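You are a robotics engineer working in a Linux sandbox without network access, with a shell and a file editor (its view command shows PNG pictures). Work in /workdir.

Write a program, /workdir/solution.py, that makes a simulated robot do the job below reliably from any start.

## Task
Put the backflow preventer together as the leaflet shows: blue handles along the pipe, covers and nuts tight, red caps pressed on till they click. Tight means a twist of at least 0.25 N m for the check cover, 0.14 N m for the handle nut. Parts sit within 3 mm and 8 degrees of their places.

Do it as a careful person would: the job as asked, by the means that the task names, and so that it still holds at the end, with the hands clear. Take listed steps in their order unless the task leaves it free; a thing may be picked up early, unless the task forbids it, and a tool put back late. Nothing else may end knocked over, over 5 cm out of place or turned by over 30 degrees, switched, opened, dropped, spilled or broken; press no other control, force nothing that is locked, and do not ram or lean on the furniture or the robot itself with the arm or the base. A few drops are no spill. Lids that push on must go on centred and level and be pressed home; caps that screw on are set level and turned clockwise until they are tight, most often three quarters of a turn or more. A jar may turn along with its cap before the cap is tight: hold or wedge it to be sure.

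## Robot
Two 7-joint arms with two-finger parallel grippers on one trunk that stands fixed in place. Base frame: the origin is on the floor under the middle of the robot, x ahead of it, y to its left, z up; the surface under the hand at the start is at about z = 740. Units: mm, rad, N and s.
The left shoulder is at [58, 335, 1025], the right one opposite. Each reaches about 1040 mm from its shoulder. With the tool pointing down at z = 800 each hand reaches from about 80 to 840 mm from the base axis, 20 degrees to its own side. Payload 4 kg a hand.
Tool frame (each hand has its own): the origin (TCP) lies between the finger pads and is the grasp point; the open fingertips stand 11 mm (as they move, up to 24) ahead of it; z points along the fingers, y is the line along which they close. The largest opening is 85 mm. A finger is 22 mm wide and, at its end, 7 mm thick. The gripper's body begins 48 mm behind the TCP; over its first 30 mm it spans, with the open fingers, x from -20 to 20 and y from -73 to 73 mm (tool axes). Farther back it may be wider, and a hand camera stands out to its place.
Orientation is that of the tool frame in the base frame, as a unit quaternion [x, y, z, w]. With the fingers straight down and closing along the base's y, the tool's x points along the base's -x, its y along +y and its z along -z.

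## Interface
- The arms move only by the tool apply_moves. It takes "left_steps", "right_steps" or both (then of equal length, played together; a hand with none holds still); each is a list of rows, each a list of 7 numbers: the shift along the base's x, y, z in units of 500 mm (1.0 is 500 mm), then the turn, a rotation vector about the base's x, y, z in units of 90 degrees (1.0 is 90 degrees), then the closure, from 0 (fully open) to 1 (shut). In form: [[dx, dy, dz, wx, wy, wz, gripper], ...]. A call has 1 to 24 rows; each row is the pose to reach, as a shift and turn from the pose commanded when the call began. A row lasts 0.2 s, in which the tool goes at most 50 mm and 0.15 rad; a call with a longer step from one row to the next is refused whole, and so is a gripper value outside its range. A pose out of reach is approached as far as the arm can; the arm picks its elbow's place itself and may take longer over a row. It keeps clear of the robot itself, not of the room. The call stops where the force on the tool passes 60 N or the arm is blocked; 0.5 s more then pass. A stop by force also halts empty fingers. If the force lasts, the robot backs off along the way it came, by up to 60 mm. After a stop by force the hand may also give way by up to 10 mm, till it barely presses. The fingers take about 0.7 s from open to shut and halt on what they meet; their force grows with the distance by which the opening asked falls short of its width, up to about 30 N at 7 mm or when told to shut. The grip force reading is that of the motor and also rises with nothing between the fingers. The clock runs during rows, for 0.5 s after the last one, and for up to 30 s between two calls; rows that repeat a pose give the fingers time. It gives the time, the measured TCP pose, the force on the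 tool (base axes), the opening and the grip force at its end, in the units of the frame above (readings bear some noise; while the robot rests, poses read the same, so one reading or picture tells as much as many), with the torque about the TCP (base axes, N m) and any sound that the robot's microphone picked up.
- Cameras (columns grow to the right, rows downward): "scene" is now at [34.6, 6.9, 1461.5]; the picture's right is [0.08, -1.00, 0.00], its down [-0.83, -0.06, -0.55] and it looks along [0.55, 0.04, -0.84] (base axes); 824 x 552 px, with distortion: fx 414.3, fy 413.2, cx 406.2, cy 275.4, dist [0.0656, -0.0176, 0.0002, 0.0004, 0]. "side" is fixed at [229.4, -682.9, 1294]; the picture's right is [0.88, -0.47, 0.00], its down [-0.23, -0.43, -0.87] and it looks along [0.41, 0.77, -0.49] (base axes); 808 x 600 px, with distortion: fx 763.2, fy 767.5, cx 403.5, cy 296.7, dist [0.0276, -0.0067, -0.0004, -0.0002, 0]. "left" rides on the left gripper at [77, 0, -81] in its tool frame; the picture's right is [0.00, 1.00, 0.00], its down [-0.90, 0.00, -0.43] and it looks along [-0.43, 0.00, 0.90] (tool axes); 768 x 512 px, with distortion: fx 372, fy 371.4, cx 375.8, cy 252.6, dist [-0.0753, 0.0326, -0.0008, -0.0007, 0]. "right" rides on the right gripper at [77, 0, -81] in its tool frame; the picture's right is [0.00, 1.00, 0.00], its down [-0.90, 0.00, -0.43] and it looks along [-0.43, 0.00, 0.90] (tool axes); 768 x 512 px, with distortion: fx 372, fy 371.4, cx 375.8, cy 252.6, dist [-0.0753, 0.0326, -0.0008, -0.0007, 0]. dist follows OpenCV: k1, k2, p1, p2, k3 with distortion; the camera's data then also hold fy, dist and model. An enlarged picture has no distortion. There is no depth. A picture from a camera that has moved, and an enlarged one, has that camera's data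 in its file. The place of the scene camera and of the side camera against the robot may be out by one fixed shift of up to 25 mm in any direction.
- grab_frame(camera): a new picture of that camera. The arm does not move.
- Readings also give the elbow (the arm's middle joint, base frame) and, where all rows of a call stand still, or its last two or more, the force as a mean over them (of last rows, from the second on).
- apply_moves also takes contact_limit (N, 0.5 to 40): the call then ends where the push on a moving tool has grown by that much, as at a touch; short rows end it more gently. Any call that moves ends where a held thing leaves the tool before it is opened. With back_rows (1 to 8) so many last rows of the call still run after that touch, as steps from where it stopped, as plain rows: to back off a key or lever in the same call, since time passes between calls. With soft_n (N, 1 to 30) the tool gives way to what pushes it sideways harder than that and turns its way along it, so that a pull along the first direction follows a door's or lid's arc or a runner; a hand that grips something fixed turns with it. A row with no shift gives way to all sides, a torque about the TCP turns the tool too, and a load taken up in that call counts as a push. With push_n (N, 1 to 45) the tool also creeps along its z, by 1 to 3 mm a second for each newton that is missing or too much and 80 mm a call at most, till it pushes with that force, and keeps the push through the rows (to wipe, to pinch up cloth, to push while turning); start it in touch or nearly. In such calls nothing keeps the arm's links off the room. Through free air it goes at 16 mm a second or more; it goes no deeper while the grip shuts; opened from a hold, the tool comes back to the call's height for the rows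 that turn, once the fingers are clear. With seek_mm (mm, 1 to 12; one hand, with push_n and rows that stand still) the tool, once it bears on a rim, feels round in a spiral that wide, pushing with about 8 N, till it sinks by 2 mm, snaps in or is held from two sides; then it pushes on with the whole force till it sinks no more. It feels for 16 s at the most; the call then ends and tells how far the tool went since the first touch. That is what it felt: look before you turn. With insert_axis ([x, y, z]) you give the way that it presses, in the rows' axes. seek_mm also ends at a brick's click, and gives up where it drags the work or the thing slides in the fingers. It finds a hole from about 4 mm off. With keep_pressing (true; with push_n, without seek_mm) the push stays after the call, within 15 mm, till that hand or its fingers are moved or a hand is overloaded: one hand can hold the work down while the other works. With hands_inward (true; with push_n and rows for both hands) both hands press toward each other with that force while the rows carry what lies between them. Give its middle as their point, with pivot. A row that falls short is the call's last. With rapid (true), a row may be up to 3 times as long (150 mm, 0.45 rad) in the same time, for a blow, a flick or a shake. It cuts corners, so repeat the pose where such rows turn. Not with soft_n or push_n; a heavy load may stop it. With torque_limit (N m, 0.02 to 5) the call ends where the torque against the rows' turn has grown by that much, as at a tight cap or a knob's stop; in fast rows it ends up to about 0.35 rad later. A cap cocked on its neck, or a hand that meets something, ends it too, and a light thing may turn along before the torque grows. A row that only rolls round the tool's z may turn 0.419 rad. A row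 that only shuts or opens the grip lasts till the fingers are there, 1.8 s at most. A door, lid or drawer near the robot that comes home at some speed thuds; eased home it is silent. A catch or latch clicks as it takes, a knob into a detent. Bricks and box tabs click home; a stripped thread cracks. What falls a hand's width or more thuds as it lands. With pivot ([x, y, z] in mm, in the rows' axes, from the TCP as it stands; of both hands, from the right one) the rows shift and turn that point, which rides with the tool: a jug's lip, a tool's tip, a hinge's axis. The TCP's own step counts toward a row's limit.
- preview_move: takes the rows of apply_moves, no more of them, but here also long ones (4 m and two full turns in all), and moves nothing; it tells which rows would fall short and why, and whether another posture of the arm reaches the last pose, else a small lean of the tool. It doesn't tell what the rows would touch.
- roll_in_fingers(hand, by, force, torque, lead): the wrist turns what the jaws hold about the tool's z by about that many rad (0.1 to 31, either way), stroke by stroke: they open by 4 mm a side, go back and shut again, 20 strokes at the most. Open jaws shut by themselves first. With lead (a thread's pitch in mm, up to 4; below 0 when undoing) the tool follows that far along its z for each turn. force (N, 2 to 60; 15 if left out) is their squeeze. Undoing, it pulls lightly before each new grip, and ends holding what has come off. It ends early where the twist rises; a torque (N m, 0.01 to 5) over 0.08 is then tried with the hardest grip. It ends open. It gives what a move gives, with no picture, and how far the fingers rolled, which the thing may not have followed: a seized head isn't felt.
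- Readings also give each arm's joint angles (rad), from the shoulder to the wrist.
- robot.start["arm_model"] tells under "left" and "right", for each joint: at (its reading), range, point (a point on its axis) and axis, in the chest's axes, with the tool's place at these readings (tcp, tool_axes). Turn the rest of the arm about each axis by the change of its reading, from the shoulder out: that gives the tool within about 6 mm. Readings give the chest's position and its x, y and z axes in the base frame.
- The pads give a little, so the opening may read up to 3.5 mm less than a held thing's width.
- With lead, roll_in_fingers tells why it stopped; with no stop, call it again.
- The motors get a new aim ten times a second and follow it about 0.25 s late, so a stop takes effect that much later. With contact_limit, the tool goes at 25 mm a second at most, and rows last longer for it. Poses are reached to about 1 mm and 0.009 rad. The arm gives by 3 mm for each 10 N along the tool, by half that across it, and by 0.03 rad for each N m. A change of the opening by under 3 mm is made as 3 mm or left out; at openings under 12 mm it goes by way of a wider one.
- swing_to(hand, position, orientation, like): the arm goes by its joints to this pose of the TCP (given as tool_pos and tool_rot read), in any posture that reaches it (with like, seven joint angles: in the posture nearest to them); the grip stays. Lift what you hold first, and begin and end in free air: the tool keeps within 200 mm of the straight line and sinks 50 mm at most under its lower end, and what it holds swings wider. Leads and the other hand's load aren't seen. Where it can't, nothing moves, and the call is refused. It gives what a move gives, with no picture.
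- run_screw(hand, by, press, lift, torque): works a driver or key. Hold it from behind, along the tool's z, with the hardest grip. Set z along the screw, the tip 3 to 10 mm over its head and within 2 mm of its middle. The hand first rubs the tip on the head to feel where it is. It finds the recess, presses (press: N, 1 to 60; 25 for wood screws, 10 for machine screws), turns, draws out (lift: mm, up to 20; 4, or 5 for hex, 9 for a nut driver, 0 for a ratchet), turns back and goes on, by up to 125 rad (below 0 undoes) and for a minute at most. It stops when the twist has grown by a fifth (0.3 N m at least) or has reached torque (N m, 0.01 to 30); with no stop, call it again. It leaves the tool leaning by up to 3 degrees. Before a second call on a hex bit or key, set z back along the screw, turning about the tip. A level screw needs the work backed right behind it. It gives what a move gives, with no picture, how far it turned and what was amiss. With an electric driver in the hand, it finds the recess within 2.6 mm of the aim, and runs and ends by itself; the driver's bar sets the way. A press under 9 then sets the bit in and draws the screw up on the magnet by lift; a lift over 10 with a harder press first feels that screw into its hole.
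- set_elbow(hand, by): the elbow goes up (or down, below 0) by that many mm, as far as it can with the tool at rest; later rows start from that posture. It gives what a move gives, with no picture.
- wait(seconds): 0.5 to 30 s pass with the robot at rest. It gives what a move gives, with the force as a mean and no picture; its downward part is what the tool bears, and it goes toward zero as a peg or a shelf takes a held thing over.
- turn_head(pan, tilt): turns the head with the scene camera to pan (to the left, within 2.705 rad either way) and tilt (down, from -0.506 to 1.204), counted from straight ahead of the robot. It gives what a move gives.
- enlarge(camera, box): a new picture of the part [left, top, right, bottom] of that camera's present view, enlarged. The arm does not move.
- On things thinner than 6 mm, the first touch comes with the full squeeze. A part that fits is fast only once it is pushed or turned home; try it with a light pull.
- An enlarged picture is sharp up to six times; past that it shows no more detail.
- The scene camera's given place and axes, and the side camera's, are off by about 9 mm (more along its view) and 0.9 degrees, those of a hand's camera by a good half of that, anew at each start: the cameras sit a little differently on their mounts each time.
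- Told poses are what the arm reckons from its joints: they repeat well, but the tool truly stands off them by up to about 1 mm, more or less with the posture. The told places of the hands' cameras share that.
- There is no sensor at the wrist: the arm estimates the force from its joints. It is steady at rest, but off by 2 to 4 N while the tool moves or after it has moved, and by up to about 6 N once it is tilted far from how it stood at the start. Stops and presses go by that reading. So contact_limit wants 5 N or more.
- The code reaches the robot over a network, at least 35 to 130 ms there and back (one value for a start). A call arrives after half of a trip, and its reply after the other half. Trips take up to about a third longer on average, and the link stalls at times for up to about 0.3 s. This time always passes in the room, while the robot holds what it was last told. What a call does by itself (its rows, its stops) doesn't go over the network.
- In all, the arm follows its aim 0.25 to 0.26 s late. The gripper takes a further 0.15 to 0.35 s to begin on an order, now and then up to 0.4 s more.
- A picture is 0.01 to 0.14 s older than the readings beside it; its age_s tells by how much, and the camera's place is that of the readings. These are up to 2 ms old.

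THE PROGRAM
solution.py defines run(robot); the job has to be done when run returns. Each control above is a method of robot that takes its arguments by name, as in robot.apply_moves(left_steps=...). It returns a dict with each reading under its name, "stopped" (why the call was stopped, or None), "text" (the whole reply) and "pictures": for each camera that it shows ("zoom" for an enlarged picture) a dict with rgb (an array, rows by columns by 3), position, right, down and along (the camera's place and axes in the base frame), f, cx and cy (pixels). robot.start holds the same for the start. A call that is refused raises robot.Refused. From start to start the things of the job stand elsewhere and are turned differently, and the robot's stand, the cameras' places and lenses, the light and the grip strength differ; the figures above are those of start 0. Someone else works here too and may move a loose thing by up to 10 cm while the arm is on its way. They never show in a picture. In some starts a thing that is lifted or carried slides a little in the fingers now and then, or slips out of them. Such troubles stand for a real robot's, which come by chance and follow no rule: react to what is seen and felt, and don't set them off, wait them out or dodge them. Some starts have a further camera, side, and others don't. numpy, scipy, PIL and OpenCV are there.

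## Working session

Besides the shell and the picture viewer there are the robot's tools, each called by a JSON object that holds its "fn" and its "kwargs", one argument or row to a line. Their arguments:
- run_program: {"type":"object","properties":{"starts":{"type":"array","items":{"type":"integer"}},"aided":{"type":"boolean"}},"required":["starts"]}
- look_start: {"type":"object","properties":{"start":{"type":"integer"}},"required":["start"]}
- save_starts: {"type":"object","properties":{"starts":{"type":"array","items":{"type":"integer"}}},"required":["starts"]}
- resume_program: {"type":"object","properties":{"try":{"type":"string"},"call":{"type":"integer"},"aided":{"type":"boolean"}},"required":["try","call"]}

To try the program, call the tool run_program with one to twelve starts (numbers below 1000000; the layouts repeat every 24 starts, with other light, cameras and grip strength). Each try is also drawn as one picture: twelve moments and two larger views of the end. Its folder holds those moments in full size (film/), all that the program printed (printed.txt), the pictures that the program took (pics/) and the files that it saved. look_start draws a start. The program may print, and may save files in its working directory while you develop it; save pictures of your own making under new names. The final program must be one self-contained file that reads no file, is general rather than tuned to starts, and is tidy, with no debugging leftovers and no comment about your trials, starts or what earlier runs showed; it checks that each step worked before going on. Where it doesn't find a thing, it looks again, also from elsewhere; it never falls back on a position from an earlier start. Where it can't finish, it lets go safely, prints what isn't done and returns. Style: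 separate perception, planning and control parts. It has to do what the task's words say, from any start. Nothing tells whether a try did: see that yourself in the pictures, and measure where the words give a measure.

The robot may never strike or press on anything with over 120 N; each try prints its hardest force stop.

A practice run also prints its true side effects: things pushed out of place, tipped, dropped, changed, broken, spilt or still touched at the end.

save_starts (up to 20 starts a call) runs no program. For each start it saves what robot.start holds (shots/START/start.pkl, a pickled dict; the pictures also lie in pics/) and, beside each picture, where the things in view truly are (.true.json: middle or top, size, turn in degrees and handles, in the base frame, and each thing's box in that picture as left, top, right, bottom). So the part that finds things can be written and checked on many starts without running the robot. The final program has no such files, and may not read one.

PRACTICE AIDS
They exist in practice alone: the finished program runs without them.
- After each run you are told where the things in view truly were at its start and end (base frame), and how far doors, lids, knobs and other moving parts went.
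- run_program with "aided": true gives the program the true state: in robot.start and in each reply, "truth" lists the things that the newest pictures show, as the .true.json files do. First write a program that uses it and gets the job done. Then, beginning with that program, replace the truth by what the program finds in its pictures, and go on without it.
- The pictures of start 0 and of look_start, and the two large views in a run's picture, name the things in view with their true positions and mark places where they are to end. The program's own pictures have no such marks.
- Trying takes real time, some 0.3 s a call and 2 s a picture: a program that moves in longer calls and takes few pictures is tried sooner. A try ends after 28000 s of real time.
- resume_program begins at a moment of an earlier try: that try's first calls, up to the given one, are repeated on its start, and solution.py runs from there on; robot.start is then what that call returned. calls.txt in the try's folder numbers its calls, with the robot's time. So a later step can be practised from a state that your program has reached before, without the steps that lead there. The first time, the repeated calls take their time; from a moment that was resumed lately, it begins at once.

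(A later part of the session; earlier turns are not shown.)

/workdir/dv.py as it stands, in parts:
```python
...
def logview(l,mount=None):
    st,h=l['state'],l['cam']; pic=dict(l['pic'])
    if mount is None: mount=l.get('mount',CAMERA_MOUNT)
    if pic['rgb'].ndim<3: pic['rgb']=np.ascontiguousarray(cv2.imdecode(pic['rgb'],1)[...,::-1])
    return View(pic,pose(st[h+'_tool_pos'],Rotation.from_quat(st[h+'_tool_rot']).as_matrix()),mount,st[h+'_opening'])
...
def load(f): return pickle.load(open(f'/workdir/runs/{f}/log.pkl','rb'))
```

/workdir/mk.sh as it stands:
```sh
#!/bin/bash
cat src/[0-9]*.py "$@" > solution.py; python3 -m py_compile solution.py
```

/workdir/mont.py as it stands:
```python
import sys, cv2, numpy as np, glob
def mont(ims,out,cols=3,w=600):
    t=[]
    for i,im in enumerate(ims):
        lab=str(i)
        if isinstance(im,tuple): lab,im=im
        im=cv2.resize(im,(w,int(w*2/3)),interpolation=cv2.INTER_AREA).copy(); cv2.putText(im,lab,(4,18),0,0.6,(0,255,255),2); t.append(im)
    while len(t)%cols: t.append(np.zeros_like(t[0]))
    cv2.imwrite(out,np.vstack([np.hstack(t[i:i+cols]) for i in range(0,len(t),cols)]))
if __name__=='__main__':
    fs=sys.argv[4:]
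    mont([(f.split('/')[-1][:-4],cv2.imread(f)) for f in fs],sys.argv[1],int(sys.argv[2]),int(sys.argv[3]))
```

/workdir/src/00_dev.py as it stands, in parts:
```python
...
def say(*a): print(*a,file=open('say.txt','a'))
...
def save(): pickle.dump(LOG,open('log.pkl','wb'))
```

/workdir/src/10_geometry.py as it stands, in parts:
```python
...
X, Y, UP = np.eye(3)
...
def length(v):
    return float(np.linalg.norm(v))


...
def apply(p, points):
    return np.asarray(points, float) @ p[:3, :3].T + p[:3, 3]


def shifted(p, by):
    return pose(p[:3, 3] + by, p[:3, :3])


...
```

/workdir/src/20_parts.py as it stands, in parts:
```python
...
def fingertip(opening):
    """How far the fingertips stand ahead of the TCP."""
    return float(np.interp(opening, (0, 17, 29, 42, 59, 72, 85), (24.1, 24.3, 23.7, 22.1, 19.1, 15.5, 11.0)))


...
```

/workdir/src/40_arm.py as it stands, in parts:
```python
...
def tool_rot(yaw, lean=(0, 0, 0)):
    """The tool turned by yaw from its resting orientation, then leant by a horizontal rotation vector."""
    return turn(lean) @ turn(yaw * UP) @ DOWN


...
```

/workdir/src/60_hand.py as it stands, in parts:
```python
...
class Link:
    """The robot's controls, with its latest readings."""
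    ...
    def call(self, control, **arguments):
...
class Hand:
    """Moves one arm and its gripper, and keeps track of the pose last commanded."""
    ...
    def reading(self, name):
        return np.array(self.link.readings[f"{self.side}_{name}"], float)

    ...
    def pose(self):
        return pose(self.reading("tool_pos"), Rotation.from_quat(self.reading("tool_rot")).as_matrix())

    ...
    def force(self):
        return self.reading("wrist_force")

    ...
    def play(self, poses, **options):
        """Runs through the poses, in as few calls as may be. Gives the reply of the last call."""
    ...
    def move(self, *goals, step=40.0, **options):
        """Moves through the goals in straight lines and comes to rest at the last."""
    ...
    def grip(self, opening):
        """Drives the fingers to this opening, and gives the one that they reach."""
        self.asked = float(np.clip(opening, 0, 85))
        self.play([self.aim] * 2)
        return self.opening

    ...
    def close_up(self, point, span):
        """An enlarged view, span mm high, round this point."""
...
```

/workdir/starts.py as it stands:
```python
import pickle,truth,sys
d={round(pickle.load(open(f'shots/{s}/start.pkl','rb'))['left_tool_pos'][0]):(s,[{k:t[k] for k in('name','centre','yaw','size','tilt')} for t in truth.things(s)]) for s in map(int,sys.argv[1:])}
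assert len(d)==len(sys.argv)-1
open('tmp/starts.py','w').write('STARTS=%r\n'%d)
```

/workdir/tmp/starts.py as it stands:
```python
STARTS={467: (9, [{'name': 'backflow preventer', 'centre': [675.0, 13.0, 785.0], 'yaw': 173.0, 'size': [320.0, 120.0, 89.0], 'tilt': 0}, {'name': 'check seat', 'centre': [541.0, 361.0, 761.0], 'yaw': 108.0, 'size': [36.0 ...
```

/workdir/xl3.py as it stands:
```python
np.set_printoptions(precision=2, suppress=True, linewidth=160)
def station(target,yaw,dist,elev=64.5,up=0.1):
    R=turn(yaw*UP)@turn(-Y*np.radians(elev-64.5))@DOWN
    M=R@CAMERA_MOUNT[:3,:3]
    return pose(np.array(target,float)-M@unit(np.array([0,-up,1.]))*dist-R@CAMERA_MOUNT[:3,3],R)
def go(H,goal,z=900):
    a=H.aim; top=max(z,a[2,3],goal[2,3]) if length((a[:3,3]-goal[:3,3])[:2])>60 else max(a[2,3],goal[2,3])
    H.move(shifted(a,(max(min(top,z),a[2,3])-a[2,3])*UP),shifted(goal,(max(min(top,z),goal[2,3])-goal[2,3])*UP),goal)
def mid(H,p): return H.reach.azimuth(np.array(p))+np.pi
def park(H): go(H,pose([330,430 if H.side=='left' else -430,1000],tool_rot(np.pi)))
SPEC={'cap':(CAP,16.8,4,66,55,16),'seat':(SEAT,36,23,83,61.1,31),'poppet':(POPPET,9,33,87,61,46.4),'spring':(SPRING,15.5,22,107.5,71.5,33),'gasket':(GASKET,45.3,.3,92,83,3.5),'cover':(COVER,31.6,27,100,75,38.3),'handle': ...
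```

```bash
cd /workdir; grep -E "touch|push " runs/016_start9/say.txt; tail -n 10 runs/016_start9/say.txt | cut -c1-150|head -7; for s in 18 23 3; do echo "# $s"; tail -n +3 runs/016_start$s/say.txt | cut -c1-150|head -5; done; rm -f tmp/a.png; python3 - <<'E'
from dv import *
ims=[]
for s in (9,18,23,3):
    L=load(f'016_start{s}')
    ims+=[(f"{s}:{l['n']}",logview(l).rgb[...,::-1]) for l in L[1:5]]
mont(ims,'tmp/a.png',4,420)
E
```

```text
touch 0 761.8 [-1.6  0.3  2.4]
push 761.8 [-2.5 -0.4  8.6]
touch 33 763.0923076923076 [-0.6  0.   1.3]
push 763.1923076923076 [-2.1 -0.5  7.6]
touch board 748.9 [-1.3 -1.2  1.5]
touch 761.95
touch 761.95
  .20 39.4  rapid=False right_s=3 [683.1, -193.7, 786.3] F[-1.5, -1.3, 1.2] T0.02 o18.1/0.7 q[-0.3, 1.1, 1.5]
  .22 41.1  right_s=2 [682.6, -193.6, 786.5] F[-0.4, 0.6, 0.3] T0.01 o0.0/22.4 q[-0.3, 1.1, 1.5]
  .24 42.8  right_s=5 [682.6, -193.5, 796.1] F[-2.0, 1.1, -0.7] T-0.18 o0.0/22.3 q[-0.3, 1.1, 1.5]
  .26 44.5  right_s=5 [682.5, -193.6, 805.0] F[-0.9, 0.2, -1.6] T-0.14 o0.0/22.0 q[-0.3, 1.1, 1.5]
  .28 46.2  right_s=5 [682.7, -193.7, 813.6] F[-0.5, -0.3, -1.8] T-0.2 o0.0/22.0 q[-0.3, 1.2, 1.5]
  .30 56.9 wait seconds=10 [467.0, 278.1, 1042.6] F[0.0, -1.0, -1.1] T-0.12 o85.3/0.0 q[-1.2, 1.4, 2.6] [682.7, -193.7, 813.4] F[-0.5, -0.3, -1.9] T-0
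# 18
  .4 8.2  right_s=2 [615.1, -200.3, 781.2] F[-1.1, 1.4, 0.8] T-0.11 o45.2/28.1 q[-0.3, 0.9, 1.5]
  .6 9.7  right_s=5 [615.1, -199.9, 790.4] F[-0.7, 1.3, 2.8] T-0.23 o16.0/2.2 q[-0.3, 0.9, 1.5] stopped in row 5 (right hand): the held thing left the
  .8 11.5  right_s=5 [615.2, -199.4, 799.4] F[-1.3, 0.4, 0.7] T-0.19 o0.0/23.5 q[-0.3, 0.9, 1.5]
  .10 13.4  right_s=5 [615.3, -199.7, 808.7] F[-0.9, 0.3, 1.2] T-0.22 o0.0/23.6 q[-0.3, 1.0, 1.5]
  .12 24.1 wait seconds=10 [412.4, 204.1, 1090.8] F[-0.8, 0.2, 0.6] T0.01 o85.2/0.0 q[-0.4, 1.4, 2.7] [615.2, -199.7, 808.6] F[-0.9, 0.4, 1.2] T-0.23 
# 23
  .4 8.0  right_s=2 [615.3, -100.2, 779.2] F[0.2, 1.6, 1.5] T-0.02 o45.3/31.3 q[0.2, 1.0, 1.9]
  .6 9.6  right_s=5 [614.9, -99.9, 787.6] F[-0.3, 0.5, 0.8] T-0.01 o0.0/24.8 q[0.2, 1.0, 1.9] stopped in row 4 (right hand): the held thing left the t
  .8 11.3  right_s=5 [615.0, -99.7, 797.0] F[-0.9, 0.9, -0.5] T0.0 o0.0/24.7 q[0.2, 1.0, 1.9]
  .10 13.0  right_s=5 [615.0, -99.6, 806.4] F[0.9, 0.7, 1.5] T-0.01 o0.0/24.6 q[0.2, 1.0, 1.9]
  .12 23.7 wait seconds=10 [470.2, 271.5, 1074.0] F[-0.1, -0.1, -0.1] T0.05 o85.2/0.0 q[-1.3, 1.5, 2.5] [614.9, -99.6, 806.2] F[0.9, 0.9, 1.4] T-0.01 
# 3
  .4 7.2  right_s=2 [664.4, -100.3, 779.6] F[-1.3, -0.3, 1.5] T-0.32 o45.2/25.5 q[0.2, 1.1, 1.8]
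  .6 8.9  right_s=5 [664.9, -100.3, 787.9] F[-1.1, 0.1, 0.9] T-0.21 o22.0/8.8 q[0.2, 1.1, 1.8]
  .8 10.7  right_s=5 [664.8, -100.3, 797.5] F[0.3, 0.6, 1.3] T-0.21 o22.0/8.1 q[0.2, 1.2, 1.8]
  .10 12.4  right_s=5 [665.1, -100.3, 806.5] F[-0.1, 0.9, 0.9] T-0.28 o22.0/8.2 q[0.2, 1.2, 1.8]
  .12 23.2 wait seconds=10 [509.6, 357.2, 1030.0] F[-0.3, -0.2, 0.4] T0.18 o85.3/0.1 q[0.8, 1.4, -2.8] [665.1, -100.3, 806.4] F[-0.1, 1.0, 0.8] T-0.29
```

View /workdir/tmp/a.png

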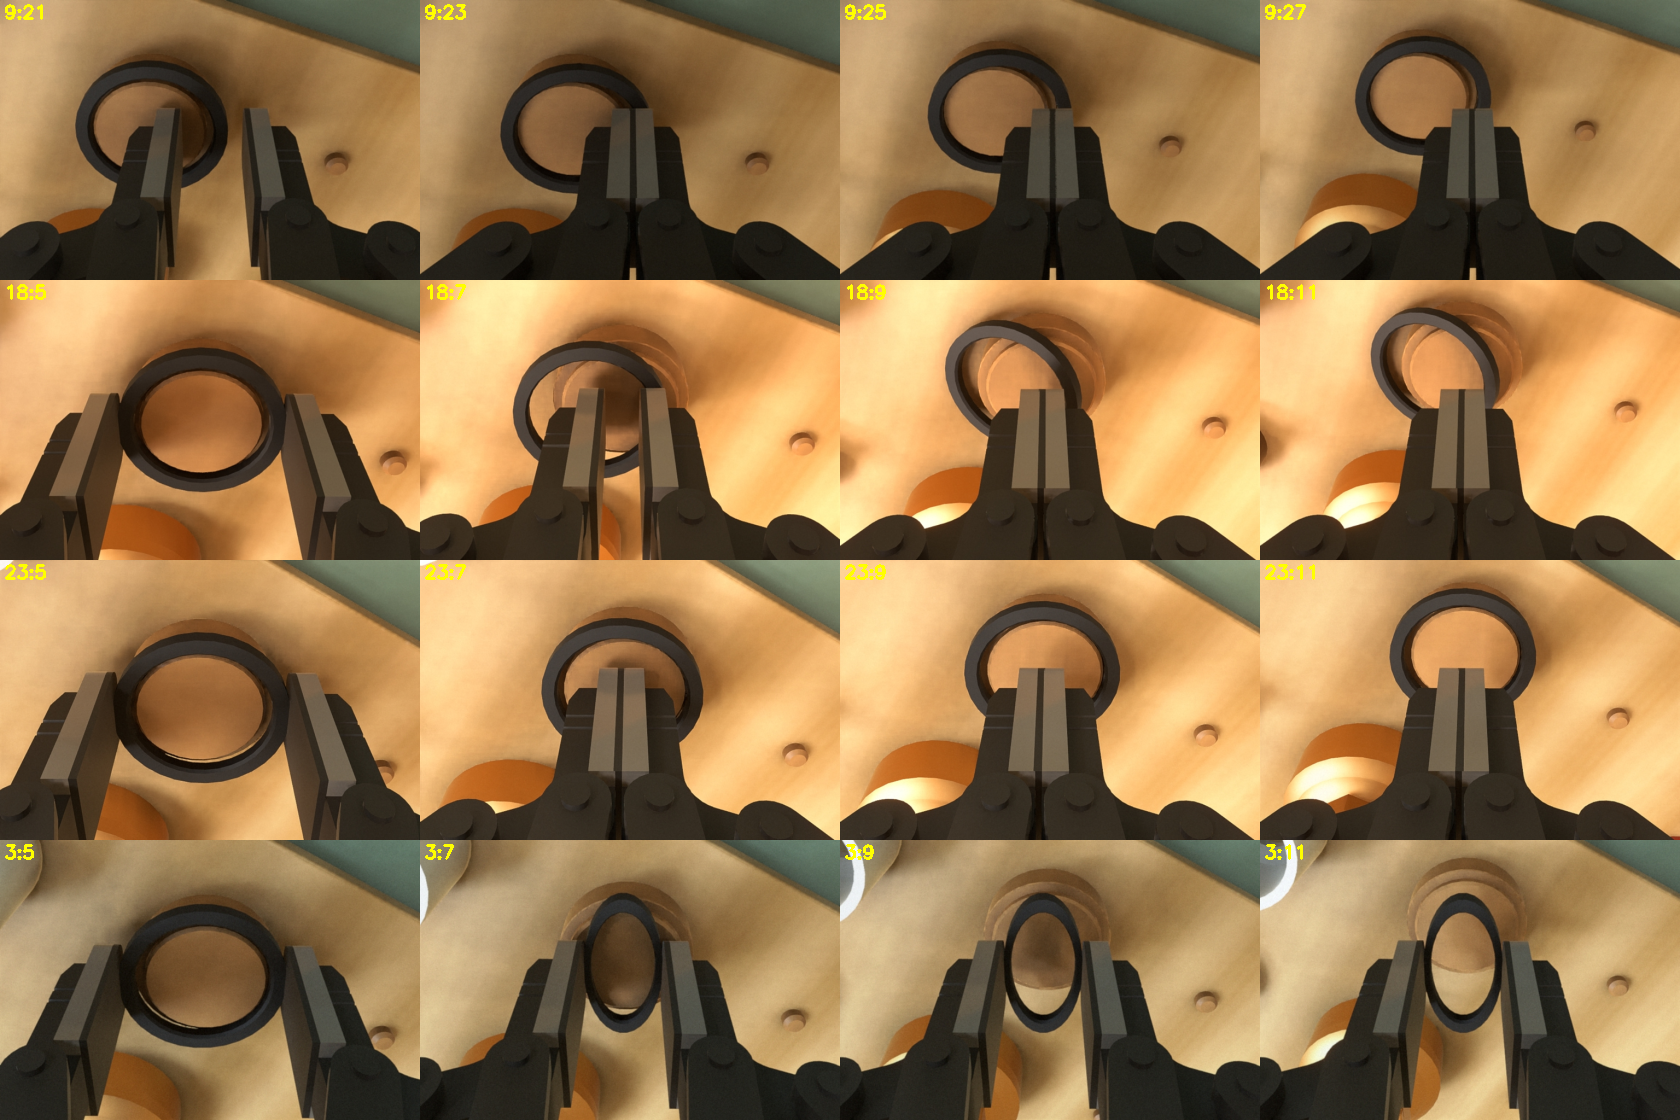

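```bash
cd /workdir; tail -n 8 runs/016_start3/say.txt | cut -c1-190; rm -f tmp/a.png; python3 - <<'E'
from dv import *
L=load(f'016_start3')
ims=[(f"{l['n']}",logview(l).rgb[...,::-1]) for l in L[5:]]
mont(ims,'tmp/a.png',3,520)
E
```

```text
  .12 23.2 wait seconds=10 [509.6, 357.2, 1030.0] F[-0.3, -0.2, 0.4] T0.18 o85.3/0.1 q[0.8, 1.4, -2.8] [665.1, -100.3, 806.4] F[-0.1, 1.0, 0.8] T-0.29 o22.0/8.2 q[0.2, 1.2, 1.8]
  .14 24.7  right_s=4 [664.2, -100.1, 866.7] F[0.1, -0.3, 0.2] T-0.19 o22.0/9.0 q[0.2, 1.3, 1.8]
  .15 26.5  right_s=6 [564.6, 0.4, 866.2] F[-0.6, -0.6, 0.8] T-0.21 o22.0/8.5 q[0.3, 1.2, 1.6]
  .16 28.3  right_s=6 [664.6, -99.9, 866.2] F[-1.3, -0.3, -0.1] T-0.21 o22.0/8.6 q[0.3, 1.3, 1.8]
  .18 30.0  right_s=2 [664.5, -99.8, 866.3] F[-1.4, -0.2, -0.1] T-0.22 o24.8/0.0 q[0.3, 1.3, 1.8]
  .20 31.3  right_s=2 [664.5, -99.8, 866.3] F[-1.4, -0.2, 0.0] T-0.2 o29.5/0.0 q[0.3, 1.3, 1.8]
  .22 32.8  right_s=2 [664.5, -99.8, 866.3] F[-1.3, -0.2, 0.0] T-0.21 o34.9/0.1 q[0.3, 1.3, 1.8]
  .24 34.4  right_s=2 [664.5, -99.8, 866.3] F[-1.3, -0.2, -0.1] T-0.2 o39.6/0.0 q[0.3, 1.3, 1.8]
```

View /workdir/tmp/a.png

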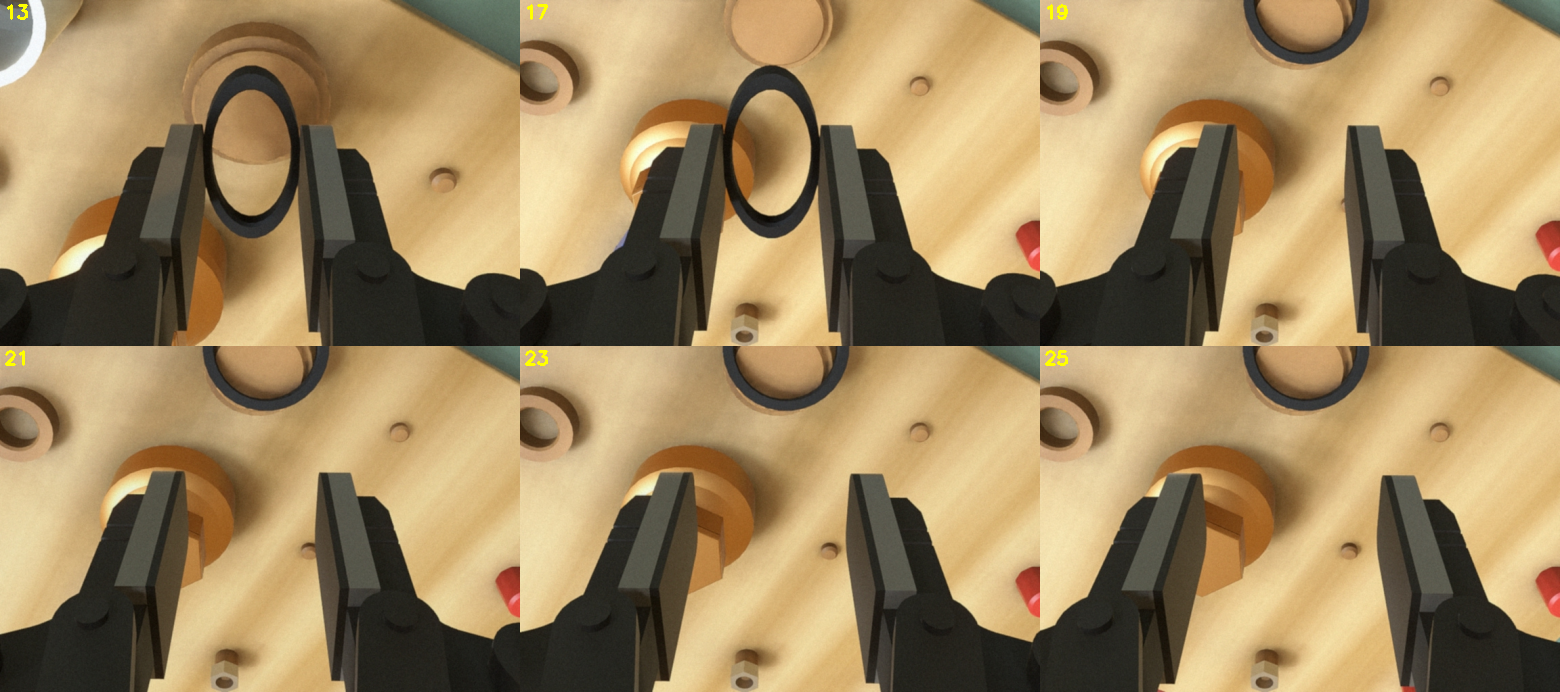

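```bash
cd /workdir; cat > e10.py <<'E'
def run(robot):
  try:
    link=Link(robot); L=Hand(link,'left'); H=Hand(link,'right')
    N,th=STARTS[round(robot.start['left_tool_pos'][0])]
    t=[t for t in th if t['name'].endswith('gasket') and t['centre'][1]<50][0]
    c0=np.array(t['centre'],float); m=mid(H,c0); R=tool_rot(m+1.7)
    def shot(): H.close_up(apply(H.pose,[0,0,20]),75)
    def where():
        r=link.call('grab_frame',camera='right'); t=[t for t in r['truth'] if t['name'].endswith('gasket') and t['centre'][1]<50][0]
        return np.array(t['centre'],float),t['tilt']
    P=list(itertools.product((1.5,0.3,3),(20,17),(3,1,6)))
    if N!=18: P=P[::-1]
    c=c0
    for d,a,v in P:
        TAG[0]=str((d,a,v))
        g=pose([*c[:2],max(c[2]-2-d,749.3)+fingertip(45)],R)
        H.asked=58; go(H,shifted(g,20*UP)); H.grip(58); H.move(g,step=6)
        H.grip(a); z=H.pose[2,3]; f0=H.reading('finger_force')
        rep=H.play([shifted(H.aim,v*j*UP) for j in range(1,12//v+1)]+[shifted(H.aim,12*UP)]*3); shot()
        H.play([shifted(H.aim,5*j*UP) for j in (1,2,3,3,3)])
        ok=H.opening>a+.8 and H.reading('finger_force')>2; o=(H.opening,float(H.reading('finger_force')))
        c1=where()
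        if ok:
            H.move(pose([*c0[:2],762.5+d+fingertip(22)],R),step=6); H.grip(58); H.move(shifted(H.aim,25*UP))
        else: H.grip(58)
        c2,tilt=where()
        say('TRIAL',d,a,v,'from',c-c0,'f0',f0,'OK' if ok else 'LOST',o,bool(rep['stopped']),c1[0]-c0,c1[1],'->',c2-c0,tilt); c=c2
  except Exception: import traceback; say(traceback.format_exc()); print("EXC")
  finally: save()
E
./mk.sh tmp/starts.py xl3.py e10.py
```

```text
(no output)
```

{"fn": "run_program", "kwargs": {
  "starts": [18,23],
  "aided": true
}}

```text
start 18: the program ran to its end; ended at 267 s after 208 calls; force stops 0; side effects: none; picture: runs/017_start18/film.png
truly, at the start (base frame, mm): backflow preventer middle [558.0, 93.0, 785.0], turned -168.0 degrees; check seat middle [493.0, 468.0, 761.0], turned -89.0 degrees; check poppet middle [460.0, 410.0, 763.0], turned -5.0 degrees; check spring middle [391.0, 295.0, 756.0], turned -50.0 degrees; cover gasket middle [616.0, 271.0, 761.0], turned -91.0 degrees; tee handle middle [742.0, 495.0, 745.0], turned 152.0 degrees; check seat middle [526.0, -204.0, 765.0], turned 82.0 degrees; check poppet middle [545.0, -270.0, 776.0], turned -90.0 degrees; check spring middle [487.0, -267.0, 756.0], turned -133.0 degrees; cover gasket middle [615.0, -200.0, 761.0], turned -90.0 degrees; tee handle middle [615.0, -350.0, 755.0], turned -90.0 degrees; check cover middle [619.0, 479.0, 767.0], turned 123.0 degrees; handle nut middle [682.0, 420.0, 760.0], turned -90.0 degrees; test cock cap middle [716.0, 300.0, 757.0], turned 33.0 degrees; check cover middle [615.0, -275.0, 769.0], turned -90.0 degrees; handle nut middle [680.0, -350.0, 761.0], turned -90.0 degrees
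truly, at the end (base frame, mm): backflow preventer middle [558.0, 93.0, 785.0], turned -168.0 degrees; check seat middle [493.0, 468.0, 761.0], turned -89.0 degrees; check poppet middle [460.0, 410.0, 763.0], turned -5.0 degrees; check spring middle [391.0, 295.0, 756.0], turned -50.0 degrees; cover gasket middle [616.0, 271.0, 761.0], turned -91.0 degrees; tee handle middle [742.0, 495.0, 745.0], turned 152.0 degrees; check seat middle [349.0, -322.0, 767.0], turned -87.0 degrees; check poppet middle [386.0, -349.0, 776.0], turned -75.0 degrees; check spring middle [318.0, -310.0, 756.0], turned -112.0 degrees; cover gasket middle [400.0, -282.0, 751.0], turned -90.0 degrees; tee handle middle [472.0, -410.0, 754.0], turned -77.0 degrees; check cover middle [619.0, 479.0, 767.0], turned 123.0 degrees; handle nut middle [682.0, 420.0, 760.0], turned -90.0 degrees; test cock cap middle [716.0, 300.0, 757.0], turned 33.0 degrees; check cover middle [455.0, -337.0, 768.0], turned -76.0 degrees; handle nut middle [536.0, -395.0, 760.0], turned -77.0 degrees

start 23: the program ran to its end; ended at 27 s after 20 calls; force stops 0; side effects: none; picture: runs/017_start23/film.png
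truly, at the start (base frame, mm): backflow preventer middle [609.0, 132.0, 785.0], turned -145.0 degrees; check seat middle [506.0, 376.0, 764.0], turned 125.0 degrees; check poppet middle [473.0, 549.0, 763.0], turned -10.0 degrees; check spring middle [578.0, 557.0, 765.0], turned 148.0 degrees; cover gasket middle [615.0, 380.0, 761.0], turned -90.0 degrees; tee handle middle [663.0, 386.0, 754.0], turned -91.0 degrees; check seat middle [546.0, -70.0, 765.0], turned -10.0 degrees; check poppet middle [545.0, -170.0, 776.0], turned -90.0 degrees; check spring middle [575.0, -271.0, 766.0], turned 142.0 degrees; cover gasket middle [615.0, -100.0, 761.0], turned -90.0 degrees; tee handle middle [615.0, -250.0, 755.0], turned -90.0 degrees; check cover middle [613.0, 490.0, 768.0], turned 30.0 degrees; handle nut middle [680.0, 530.0, 760.0], turned -90.0 degrees; test cock cap middle [711.0, 406.0, 757.0], turned 174.0 degrees; check cover middle [615.0, -175.0, 769.0], turned -90.0 degrees; handle nut middle [680.0, -250.0, 761.0], turned -90.0 degrees
truly, at the end (base frame, mm): backflow preventer middle [609.0, 132.0, 785.0], turned -145.0 degrees; check seat middle [506.0, 376.0, 764.0], turned 125.0 degrees; check poppet middle [473.0, 549.0, 763.0], turned -10.0 degrees; check spring middle [578.0, 557.0, 765.0], turned 148.0 degrees; cover gasket middle [615.0, 380.0, 761.0], turned -90.0 degrees; tee handle middle [663.0, 386.0, 754.0], turned -91.0 degrees; check seat middle [545.0, -45.0, 760.0], turned -10.0 degrees; check poppet middle [540.0, -172.0, 776.0], turned -90.0 degrees; check spring middle [568.0, -270.0, 766.0], turned 139.0 degrees; cover gasket middle [602.0, -106.0, 760.0], turned -85.0 degrees; tee handle middle [609.0, -254.0, 755.0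], turned -93.0 degrees; check cover middle [613.0, 490.0, 768.0], turned 30.0 degrees; handle nut middle [680.0, 530.0, 760.0], turned -90.0 degrees; test cock cap middle [711.0, 406.0, 757.0], turned 174.0 degrees; check cover middle [609.0, -179.0, 769.0], turned -92.0 degrees; handle nut middle [673.0, -254.0, 761.0], turned -92.0 degrees
EXC
```

```bash
cd /workdir; grep -hE -A8 "Traceback" runs/017*/say.txt; grep -hE "TRIAL" runs/017*/say.txt
```

```text
Traceback (most recent call last):
  File "solution.py", line 626, in run
    H.move(pose([*c0[:2],762.5+d+fingertip(22)],R),step=6); H.grip(58); H.move(shifted(H.aim,25*UP))
    ~~~~~~^^^^^^^^^^^^^^^^^^^^^^^^^^^^^^^^^^^^^^^^^^^^^^^^
  File "solution.py", line 549, in move
    raise Setback(reply["stopped"] or "a pose was out of reach")
<run_path>.Setback: stopped in row 3 (right hand): the held thing left the tool; the commanded pose is now the measured one

TRIAL 1.5 20 3 from [0. 0. 0.] f0 28.1 OK (22.0, 8.9) True [ 0.  0. 19.] 0 -> [0. 0. 0.] 0
TRIAL 1.5 20 1 from [0. 0. 0.] f0 28.9 OK (22.0, 8.6) False [ 0.  1. 23.] 1 -> [-1.  1.  0.] 9
TRIAL 1.5 20 6 from [-1.  1.  0.] f0 28.9 LOST (19.6, 0.0) True [-11.  -4.  -1.] 23 -> [-11.  -4.  -1.] 23
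TRIAL 1.5 17 3 from [-11.  -4.  -1.] f0 28.7 LOST (17.6, 0.0) True [-24. -10.  -1.] 23 -> [-24. -10.  -1.] 23
TRIAL 1.5 17 1 from [-24. -10.  -1.] f0 0.1 LOST (16.8, 0.1) False [-37. -15.  -2.] 21 -> [-37. -15.  -2.] 21
TRIAL 1.5 17 6 from [-37. -15.  -2.] f0 2.7 LOST (17.2, 0.0) True [-51. -21.  -2.] 20 -> [-51. -21.  -2.] 20
TRIAL 0.3 20 3 from [-51. -21.  -2.] f0 2.9 LOST (20.0, 0.1) False [-64. -25.  -3.] 20 -> [-64. -25.  -3.] 20
TRIAL 0.3 20 1 from [-64. -25.  -3.] f0 3.0 LOST (20.4, 0.1) False [-77. -30.  -3.] 19 -> [-77. -30.  -3.] 19
TRIAL 0.3 20 6 from [-77. -30.  -3.] f0 3.4 LOST (20.0, 0.1) False [-90. -36.  -3.] 18 -> [-90. -36.  -3.] 18
TRIAL 0.3 17 3 from [-90. -36.  -3.] f0 3.9 LOST (17.2, 0.0) False [-104.  -42.   -3.] 17 -> [-104.  -42.   -3.] 17
TRIAL 0.3 17 1 from [-104.  -42.   -3.] f0 3.4 LOST (16.8, 0.0) False [-118.  -47.  -10.] 0 -> [-118.  -47.  -10.] 0
TRIAL 0.3 17 6 from [-118.  -47.  -10.] f0 7.9 LOST (16.8, 0.1) False [-141.  -56.  -10.] 0 -> [-141.  -56.  -10.] 0
TRIAL 3 20 3 from [-141.  -56.  -10.] f0 4.2 LOST (20.4, 0.1) False [-143.  -57.  -10.] 0 -> [-143.  -57.  -10.] 0
TRIAL 3 20 1 from [-143.  -57.  -10.] f0 3.6 LOST (20.4, 0.0) False [-144.  -58.  -10.] 0 -> [-144.  -58.  -10.] 0
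TRIAL 3 20 6 from [-144.  -58.  -10.] f0 6.1 LOST (20.0, 0.2) True [-164.  -65.  -10.] 0 -> [-164.  -65.  -10.] 0
TRIAL 3 17 3 from [-164.  -65.  -10.] f0 14.5 LOST (17.2, 0.2) True [-181.  -71.  -10.] 0 -> [-181.  -71.  -10.] 0
TRIAL 3 17 1 from [-181.  -71.  -10.] f0 16.9 LOST (16.8, 0.0) True [-198.  -76.  -10.] 0 -> [-198.  -76.  -10.] 0
TRIAL 3 17 6 from [-198.  -76.  -10.] f0 18.0 LOST (17.2, 0.0) True [-215.  -82.  -10.] 0 -> [-215.  -82.  -10.] 0
TRIAL 3 17 6 from [0. 0. 0.] f0 31.3 LOST (16.8, 0.0) True [ 4.  4. 22.] 64 -> [-10.  -3.  -1.] 23
```

```bash
cd /workdir; cat > e10.py <<'E'
def run(robot):
  try:
    link=Link(robot); L=Hand(link,'left'); H=Hand(link,'right')
    N,th=STARTS[round(robot.start['left_tool_pos'][0])]
    t=[t for t in th if t['name'].endswith('gasket') and t['centre'][1]<50][0]
    c0=np.array(t['centre'],float); m=mid(H,c0); R=tool_rot(m+1.7); ty=R[:,1]
    def shot(): H.close_up(apply(H.pose,[0,0,20]),75)
    def where():
        r=link.call('grab_frame',camera='right'); t=[t for t in r['truth'] if t['name'].endswith('gasket') and t['centre'][1]<100][0]
        return np.array(t['centre'],float),t['tilt']
    P=[(1.5,20,1)]+[(d,a,v) for d,a,v in ((1.7,20,1),(1.7,18,1),(0,20,1),(1.7,20,3),(1.7,16,1),(1.7,19,.5),(0,18,1),(1.7,20,1))]+[('wall',0,3),('wall',2,3),('wall',0,3)]
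    c=c0; spot=np.array([400,-60.,742])
    for d,a,v in P:
        TAG[0]=str((d,a,v))
        if d=='wall':
            g=pose(c*[1,1,0]+ty*18.6+(740.3+fingertip(8))*UP,R); H.asked=18
        else:
            g=pose([*c[:2],c[2]-d-2*(c[2]>750)+fingertip(45)],R); H.asked=58
        go(H,shifted(g,20*UP)); H.move(g,step=6)
        H.grip(a); z=H.pose[2,3]; f0=(H.opening,float(H.reading('finger_force')),H.force[2]); shot()
        rep=H.play([shifted(H.aim,v*j*UP) for j in range(1,int(8/v)+1)]+[shifted(H.aim,8*UP)]*3); shot()
        H.play([shifted(H.aim,5*j*UP) for j in (1,2,3,3,3)])
        ok=H.opening>a+.8 and H.reading('finger_force')>2; o=(H.opening,float(H.reading('finger_force')))
        c1=where(); p1=H.pose[:3,3]+fingertip(H.opening)*-UP
        if ok:
            go(H,pose([*(spot+ty*18.6*(d=='wall'))[:2],741.5+fingertip(22)],R)); H.grip(18 if d=='wall' else 58); H.move(shifted(H.aim,25*UP))
        else: H.grip(58)
        c2,tilt=where()
        say('TRIAL',d,a,v,'f0',f0,'OK' if ok else 'LOST',o,bool(rep['stopped']),'in hand',c1[0]-p1,c1[1],'->',c2-spot,tilt); c=c2
        if c2[2]>745: break
  except Exception: import traceback; say(traceback.format_exc()); print("EXC")
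  finally: save()
E
./mk.sh tmp/starts.py xl3.py e10.py
```

```text
(no output)
```

{"fn": "run_program", "kwargs": {
  "starts": [9,3],
  "aided": true
}}

```text
start 9: the program ran to its end; ended at 173 s after 144 calls; force stops 0; side effects: none; picture: runs/018_start9/film.png
truly, at the start (base frame, mm): backflow preventer middle [675.0, 13.0, 785.0], turned 173.0 degrees; check seat middle [541.0, 361.0, 761.0], turned 108.0 degrees; check poppet middle [570.0, 251.0, 772.0], turned -101.0 degrees; check spring middle [452.0, 334.0, 756.0], turned -172.0 degrees; cover gasket middle [675.0, 279.0, 761.0], turned -85.0 degrees; tee handle middle [646.0, 486.0, 753.0], turned 77.0 degrees; check seat middle [596.0, -165.0, 765.0], turned 0.0 degrees; check poppet middle [595.0, -270.0, 776.0], turned -90.0 degrees; check spring middle [460.0, -305.0, 756.0], turned -5.0 degrees; cover gasket middle [665.0, -200.0, 761.0], turned -90.0 degrees; tee handle middle [665.0, -350.0, 755.0], turned -90.0 degrees; check cover middle [662.0, 384.0, 768.0], turned 71.0 degrees; handle nut middle [726.0, 435.0, 760.0], turned -85.0 degrees; test cock cap middle [781.0, 253.0, 757.0], turned 171.0 degrees; check cover middle [665.0, -275.0, 769.0], turned -90.0 degrees; handle nut middle [730.0, -350.0, 761.0], turned -90.0 degrees
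truly, at the end (base frame, mm): backflow preventer middle [675.0, 13.0, 785.0], turned 173.0 degrees; check seat middle [541.0, 361.0, 761.0], turned 108.0 degrees; check poppet middle [570.0, 251.0, 772.0], turned -101.0 degrees; check spring middle [452.0, 334.0, 756.0], turned -172.0 degrees; cover gasket middle [675.0, 279.0, 761.0], turned -85.0 degrees; tee handle middle [646.0, 486.0, 753.0], turned 77.0 degrees; check seat middle [595.0, -165.0, 765.0], turned 0.0 degrees; check poppet middle [594.0, -270.0, 777.0], turned -91.0 degrees; check spring middle [460.0, -305.0, 756.0], turned -5.0 degrees; cover gasket middle [400.0, -60.0, 742.0], turned -86.0 degrees; tee handle middle [665.0, -349.0, 755.0], turned -90.0 degrees; check cover middle [662.0, 384.0, 768.0], turned 71.0 degrees; handle nut middle [726.0, 435.0, 760.0], turned -85.0 degrees; test cock cap middle [781.0, 253.0, 757.0], turned 171.0 degrees; check cover middle [665.0, -274.0, 769.0], turned -90.0 degrees; handle nut middle [730.0, -349.0, 761.0], turned -90.0 degrees

start 3: the program ran to its end; ended at 13 s after 10 calls; force stops 0; side effects: none; picture: runs/018_start3/film.png
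truly, at the start (base frame, mm): backflow preventer middle [615.0, 162.0, 785.0], turned 5.0 degrees; check seat middle [448.0, 352.0, 755.0], turned 137.0 degrees; check poppet middle [503.0, 499.0, 750.0], turned -103.0 degrees; check spring middle [559.0, 549.0, 765.0], turned 46.0 degrees; cover gasket middle [669.0, 408.0, 761.0], turned -90.0 degrees; tee handle middle [669.0, 558.0, 754.0], turned -90.0 degrees; check seat middle [595.0, -100.0, 765.0], turned -90.0 degrees; check poppet middle [568.0, -184.0, 772.0], turned 22.0 degrees; check spring middle [484.0, -67.0, 756.0], turned 81.0 degrees; cover gasket middle [665.0, -100.0, 761.0], turned -90.0 degrees; tee handle middle [665.0, -250.0, 755.0], turned -90.0 degrees; check cover middle [669.0, 483.0, 768.0], turned -90.0 degrees; handle nut middle [734.0, 558.0, 760.0], turned -90.0 degrees; test cock cap middle [710.0, 332.0, 748.0], turned 86.0 degrees; check cover middle [665.0, -175.0, 769.0], turned -90.0 degrees; handle nut middle [730.0, -250.0, 761.0], turned -90.0 degrees
truly, at the end (base frame, mm): backflow preventer middle [615.0, 162.0, 785.0], turned 5.0 degrees; check seat middle [448.0, 352.0, 755.0], turned 137.0 degrees; check poppet middle [503.0, 499.0, 750.0], turned -103.0 degrees; check spring middle [559.0, 549.0, 765.0], turned 46.0 degrees; cover gasket middle [669.0, 408.0, 761.0], turned -90.0 degrees; tee handle middle [669.0, 558.0, 754.0], turned -90.0 degrees; check seat middle [597.0, -98.0, 765.0], turned -91.0 degrees; check poppet middle [562.0, -189.0, 773.0], turned 11.0 degrees; check spring middle [484.0, -67.0, 756.0], turned 81.0 degrees; cover gasket middle [671.0, -96.0, 785.0], turned -62.0 degrees; tee handle middle [666.0, -249.0, 755.0], turned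 -90.0 degrees; check cover middle [669.0, 483.0, 768.0], turned -90.0 degrees; handle nut middle [734.0, 558.0, 760.0], turned -90.0 degrees; test cock cap middle [710.0, 332.0, 748.0], turned 86.0 degrees; check cover middle [666.0, -174.0, 769.0], turned -91.0 degrees; handle nut middle [730.0, -250.0, 761.0], turned -90.0 degrees
```

```bash
cd /workdir; grep -hE -A8 "Traceback" runs/018*/say.txt; grep -hE "TRIAL" runs/018*/say.txt | sed 's/np.float64//'
```

```text
TRIAL 1.5 20 1 f0 (45.2, 25.5, (1.0)) LOST (20.4, 0.0) True in hand [5.2  3.6  8.23] 90 -> [271. -36.  43.] 90
TRIAL 1.5 20 1 f0 (45.1, 27.6, (0.3)) OK (22.5, 5.5) False in hand [0.   1.4  2.02] 1 -> [-1.  0.  0.] 0
TRIAL 1.7 20 1 f0 (22.5, 5.7, (4.8)) OK (22.5, 5.4) False in hand [-0.7   0.    2.52] 0 -> [0. 0. 0.] 0
TRIAL 1.7 18 1 f0 (21.6, 10.6, (4.2)) OK (21.6, 10.0) False in hand [-0.5  -0.1   2.37] 0 -> [-1.  0.  0.] 0
TRIAL 0 20 1 f0 (22.5, 6.0, (2.5)) OK (22.5, 5.7) False in hand [-0.3  -0.7   0.73] 0 -> [0. 0. 0.] 0
TRIAL 1.7 20 3 f0 (22.5, 5.5, (2.7)) OK (22.5, 5.7) False in hand [ 0.   -1.    1.52] 0 -> [ 0. -1.  0.] 0
TRIAL 1.7 16 1 f0 (21.2, 13.4, (4.3)) OK (21.2, 13.8) False in hand [ 0.1  -0.1   2.19] 0 -> [0. 0. 0.] 0
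TRIAL 1.7 19 0.5 f0 (22.1, 8.1, (2.2)) OK (22.1, 7.9) False in hand [ 0.2  -0.1   1.64] 0 -> [0. 0. 0.] 0
TRIAL 0 18 1 f0 (21.6, 9.5, (1.1)) OK (21.6, 10.0) False in hand [-0.8  -0.3   1.37] 0 -> [ 0. -1.  0.] 0
TRIAL 1.7 20 1 f0 (22.5, 5.6, (4.0)) OK (22.5, 5.6) False in hand [ 0.3  -0.1   1.62] 0 -> [0. 0. 0.] 0
TRIAL wall 0 3 f0 (7.1, 28.0, (-0.6)) OK (7.1, 28.1) False in hand [-17.7   -6.2    1.38] 0 -> [-1.  0.  0.] 0
TRIAL wall 2 3 f0 (7.6, 16.1, (0.3)) OK (7.6, 16.2) False in hand [-17.7   -6.2    1.69] 0 -> [-1.  0.  0.] 0
TRIAL wall 0 3 f0 (7.1, 27.8, (0.5)) OK (7.1, 27.5) False in hand [-17.7   -6.2    2.18] 0 -> [0. 0. 0.] 0
```

```bash
cd /workdir; cat > e10.py <<'E'
def run(robot):
  try:
    link=Link(robot); L=Hand(link,'left'); H=Hand(link,'right')
    N,th=STARTS[round(robot.start['left_tool_pos'][0])]
    t=[t for t in th if t['name'].endswith('gasket') and t['centre'][1]<50][0]
    c0=np.array(t['centre'],float); m=mid(H,c0); R=tool_rot(m+1.7); ty=R[:,1]
    def shot(): H.close_up(apply(H.pose,[0,0,20]),75)
    def where():
        r=link.call('grab_frame',camera='right'); t=[t for t in r['truth'] if t['name'].endswith('gasket') and t['centre'][1]<100][0]
        return np.array(t['centre'],float),t['tilt']
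    def trial(c,z,a,v,h):
        TAG[0]=str((a,v))
        H.asked=54; g=pose([*c[:2],z+fingertip(45)],R); go(H,shifted(g,12*UP)); H.grip(54); H.move(g,step=6)
        H.grip(a); f0=(H.opening,float(H.reading('finger_force'))); out=[where()]
        for k in range(4):
            rep=H.play([shifted(H.aim,min(v*j,h)*UP) for j in range(1,int(h/v)+3)])
            out.append((*where(),H.opening,float(H.reading('finger_force')),round(H.pose[2,3]-g[2,3],1),'stop' if rep['stopped'] else '')); shot()
        held=out[-1][0][2]>c[2]+4
        if held: H.move(shifted(g,1*UP),step=3)
        H.grip(54); H.move(shifted(g,15*UP)); c2,tilt=where()
        say('TRIAL',a,v,f0,'HELD' if held else 'lost',' | '.join(' '.join(map(str,[o[0]-c,*o[1:]])) for o in out),'->',c2-c,tilt)
        return c2,tilt
    if N==9:
        H.asked=58; g=pose([*c0[:2],c0[2]-3.5+fingertip(45)],R); go(H,shifted(g,20*UP)); H.move(g,step=6); H.grip(20)
        H.play([shifted(H.aim,j*UP) for j in range(1,9)]+[shifted(H.aim,8*UP)]*3)
        go(H,pose([400,-60,741.5+fingertip(22)],R)); H.grip(58); H.move(shifted(H.aim,25*UP)); c,_=where()
        if c[2]<745:
            for a in (44.5,43.5,42,40,36,30,25): c,_=trial(c,740.5,a,2,4)
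    else:
        for a,v,h in ((44.5,1,1),(43.8,1,1),(43.2,1,1),(42.5,1,1),(43.8,4,4),(43,4,4),(42.2,4,4),(41.2,1,1)):
            c,tilt=trial(c0,758,a,v,h)
            if length(c-c0)>3 or tilt>3: break
  except Exception: import traceback; say(traceback.format_exc()); print("EXC")
  finally: save()
E
./mk.sh tmp/starts.py xl3.py e10.py
```

```text
(no output)
```

{"fn": "run_program", "kwargs": {
  "starts": [9,3],
  "aided": true
}}

```text
start 9: the program ran to its end; ended at 10 s after 5 calls; force stops 0; side effects: none; picture: runs/019_start9/film.png
truly, at the start (base frame, mm): backflow preventer middle [675.0, 13.0, 785.0], turned 173.0 degrees; check seat middle [541.0, 361.0, 761.0], turned 108.0 degrees; check poppet middle [570.0, 251.0, 772.0], turned -101.0 degrees; check spring middle [452.0, 334.0, 756.0], turned -172.0 degrees; cover gasket middle [675.0, 279.0, 761.0], turned -85.0 degrees; tee handle middle [646.0, 486.0, 753.0], turned 77.0 degrees; check seat middle [596.0, -165.0, 765.0], turned 0.0 degrees; check poppet middle [595.0, -270.0, 776.0], turned -90.0 degrees; check spring middle [460.0, -305.0, 756.0], turned -5.0 degrees; cover gasket middle [665.0, -200.0, 761.0], turned -90.0 degrees; tee handle middle [665.0, -350.0, 755.0], turned -90.0 degrees; check cover middle [662.0, 384.0, 768.0], turned 71.0 degrees; handle nut middle [726.0, 435.0, 760.0], turned -85.0 degrees; test cock cap middle [781.0, 253.0, 757.0], turned 171.0 degrees; check cover middle [665.0, -275.0, 769.0], turned -90.0 degrees; handle nut middle [730.0, -350.0, 761.0], turned -90.0 degrees
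truly, at the end (base frame, mm): backflow preventer middle [675.0, 13.0, 785.0], turned 173.0 degrees; check seat middle [541.0, 361.0, 761.0], turned 108.0 degrees; check poppet middle [570.0, 251.0, 772.0], turned -101.0 degrees; check spring middle [452.0, 334.0, 756.0], turned -172.0 degrees; cover gasket middle [675.0, 279.0, 761.0], turned -85.0 degrees; tee handle middle [646.0, 486.0, 753.0], turned 77.0 degrees; check seat middle [596.0, -165.0, 765.0], turned 0.0 degrees; check poppet middle [595.0, -270.0, 776.0], turned -90.0 degrees; check spring middle [460.0, -305.0, 756.0], turned -5.0 degrees; cover gasket middle [660.0, -202.0, 761.0], turned -84.0 degrees; tee handle middle [665.0, -349.0, 755.0], turned -90.0 degrees; check cover middle [662.0, 384.0, 768.0], turned 71.0 degrees; handle nut middle [726.0, 435.0, 760.0], turned -85.0 degrees; test cock cap middle [781.0, 253.0, 757.0], turned 171.0 degrees; check cover middle [665.0, -274.0, 769.0], turned -90.0 degrees; handle nut middle [730.0, -350.0, 761.0], turned -90.0 degrees
EXC

start 3: the program ran to its end; ended at 31 s after 40 calls; force stops 0; side effects: none; picture: runs/019_start3/film.png
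truly, at the start (base frame, mm): backflow preventer middle [615.0, 162.0, 785.0], turned 5.0 degrees; check seat middle [448.0, 352.0, 755.0], turned 137.0 degrees; check poppet middle [503.0, 499.0, 750.0], turned -103.0 degrees; check spring middle [559.0, 549.0, 765.0], turned 46.0 degrees; cover gasket middle [669.0, 408.0, 761.0], turned -90.0 degrees; tee handle middle [669.0, 558.0, 754.0], turned -90.0 degrees; check seat middle [595.0, -100.0, 765.0], turned -90.0 degrees; check poppet middle [568.0, -184.0, 772.0], turned 22.0 degrees; check spring middle [484.0, -67.0, 756.0], turned 81.0 degrees; cover gasket middle [665.0, -100.0, 761.0], turned -90.0 degrees; tee handle middle [665.0, -250.0, 755.0], turned -90.0 degrees; check cover middle [669.0, 483.0, 768.0], turned -90.0 degrees; handle nut middle [734.0, 558.0, 760.0], turned -90.0 degrees; test cock cap middle [710.0, 332.0, 748.0], turned 86.0 degrees; check cover middle [665.0, -175.0, 769.0], turned -90.0 degrees; handle nut middle [730.0, -250.0, 761.0], turned -90.0 degrees
truly, at the end (base frame, mm): backflow preventer middle [615.0, 162.0, 785.0], turned 5.0 degrees; check seat middle [448.0, 352.0, 755.0], turned 137.0 degrees; check poppet middle [503.0, 499.0, 750.0], turned -103.0 degrees; check spring middle [559.0, 549.0, 765.0], turned 46.0 degrees; cover gasket middle [669.0, 408.0, 761.0], turned -90.0 degrees; tee handle middle [669.0, 558.0, 754.0], turned -90.0 degrees; check seat middle [595.0, -100.0, 765.0], turned -90.0 degrees; check poppet middle [568.0, -184.0, 772.0], turned 22.0 degrees; check spring middle [484.0, -67.0, 756.0], turned 81.0 degrees; cover gasket middle [668.0, -99.0, 761.0], turned -89.0 degrees; tee handle middle [665.0, -250.0, 755.0], turned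 -90.0 degrees; check cover middle [669.0, 483.0, 768.0], turned -90.0 degrees; handle nut middle [734.0, 558.0, 760.0], turned -90.0 degrees; test cock cap middle [710.0, 332.0, 748.0], turned 86.0 degrees; check cover middle [665.0, -175.0, 769.0], turned -90.0 degrees; handle nut middle [730.0, -250.0, 761.0], turned -90.0 degrees
```

```bash
cd /workdir; grep -hE -A8 "Traceback" runs/019*/say.txt; grep -hE "TRIAL" runs/019*/say.txt | sed 's/np.float64//; s/\. /  /g; s/  */ /g'
```

```text
Traceback (most recent call last):
  File "solution.py", line 628, in run
    go(H,pose([400,-60,741.5+fingertip(22)],R)); H.grip(58); H.move(shifted(H.aim,25*UP)); c,_=where()
    ~~^^^^^^^^^^^^^^^^^^^^^^^^^^^^^^^^^^^^^^^^^
  File "solution.py", line 599, in go
    H.move(shifted(a,(max(min(top,z),a[2,3])-a[2,3])*UP),shifted(goal,(max(min(top,z),goal[2,3])-goal[2,3])*UP),goal)
    ~~~~~~^^^^^^^^^^^^^^^^^^^^^^^^^^^^^^^^^^^^^^^^^^^^^^^^^^^^^^^^^^^^^^^^^^^^^^^^^^^^^^^^^^^^^^^^^^^^^^^^^^^^^^^^^^^
  File "solution.py", line 549, in move
    raise Setback(reply["stopped"] or "a pose was out of reach")
TRIAL 44.5 1 (45.2, 2.0) lost [0 0 0.] 0 | [0 0 0.] 0 45.2 1.6 1.4 | [0 0 1.] 2 44.8 1.0 2.4 | [1 1 1.] 5 44.4 0.1 3.9 | [1 1 1.] 6 44.4 0.5 3.8 -> [1 1 0.] 0
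TRIAL 43.8 1 (45.2, 3.8) lost [0 0 0.] 1 | [0 0 1.] 1 45.2 2.9 1.0 | [0 0 1.] 1 44.8 3.0 2.3 | [3 1 0.] 8 43.5 0.0 3.0 stop | [3 1 0.] 10 43.5 0.1 4.4 -> [3 1 0.] 10
```

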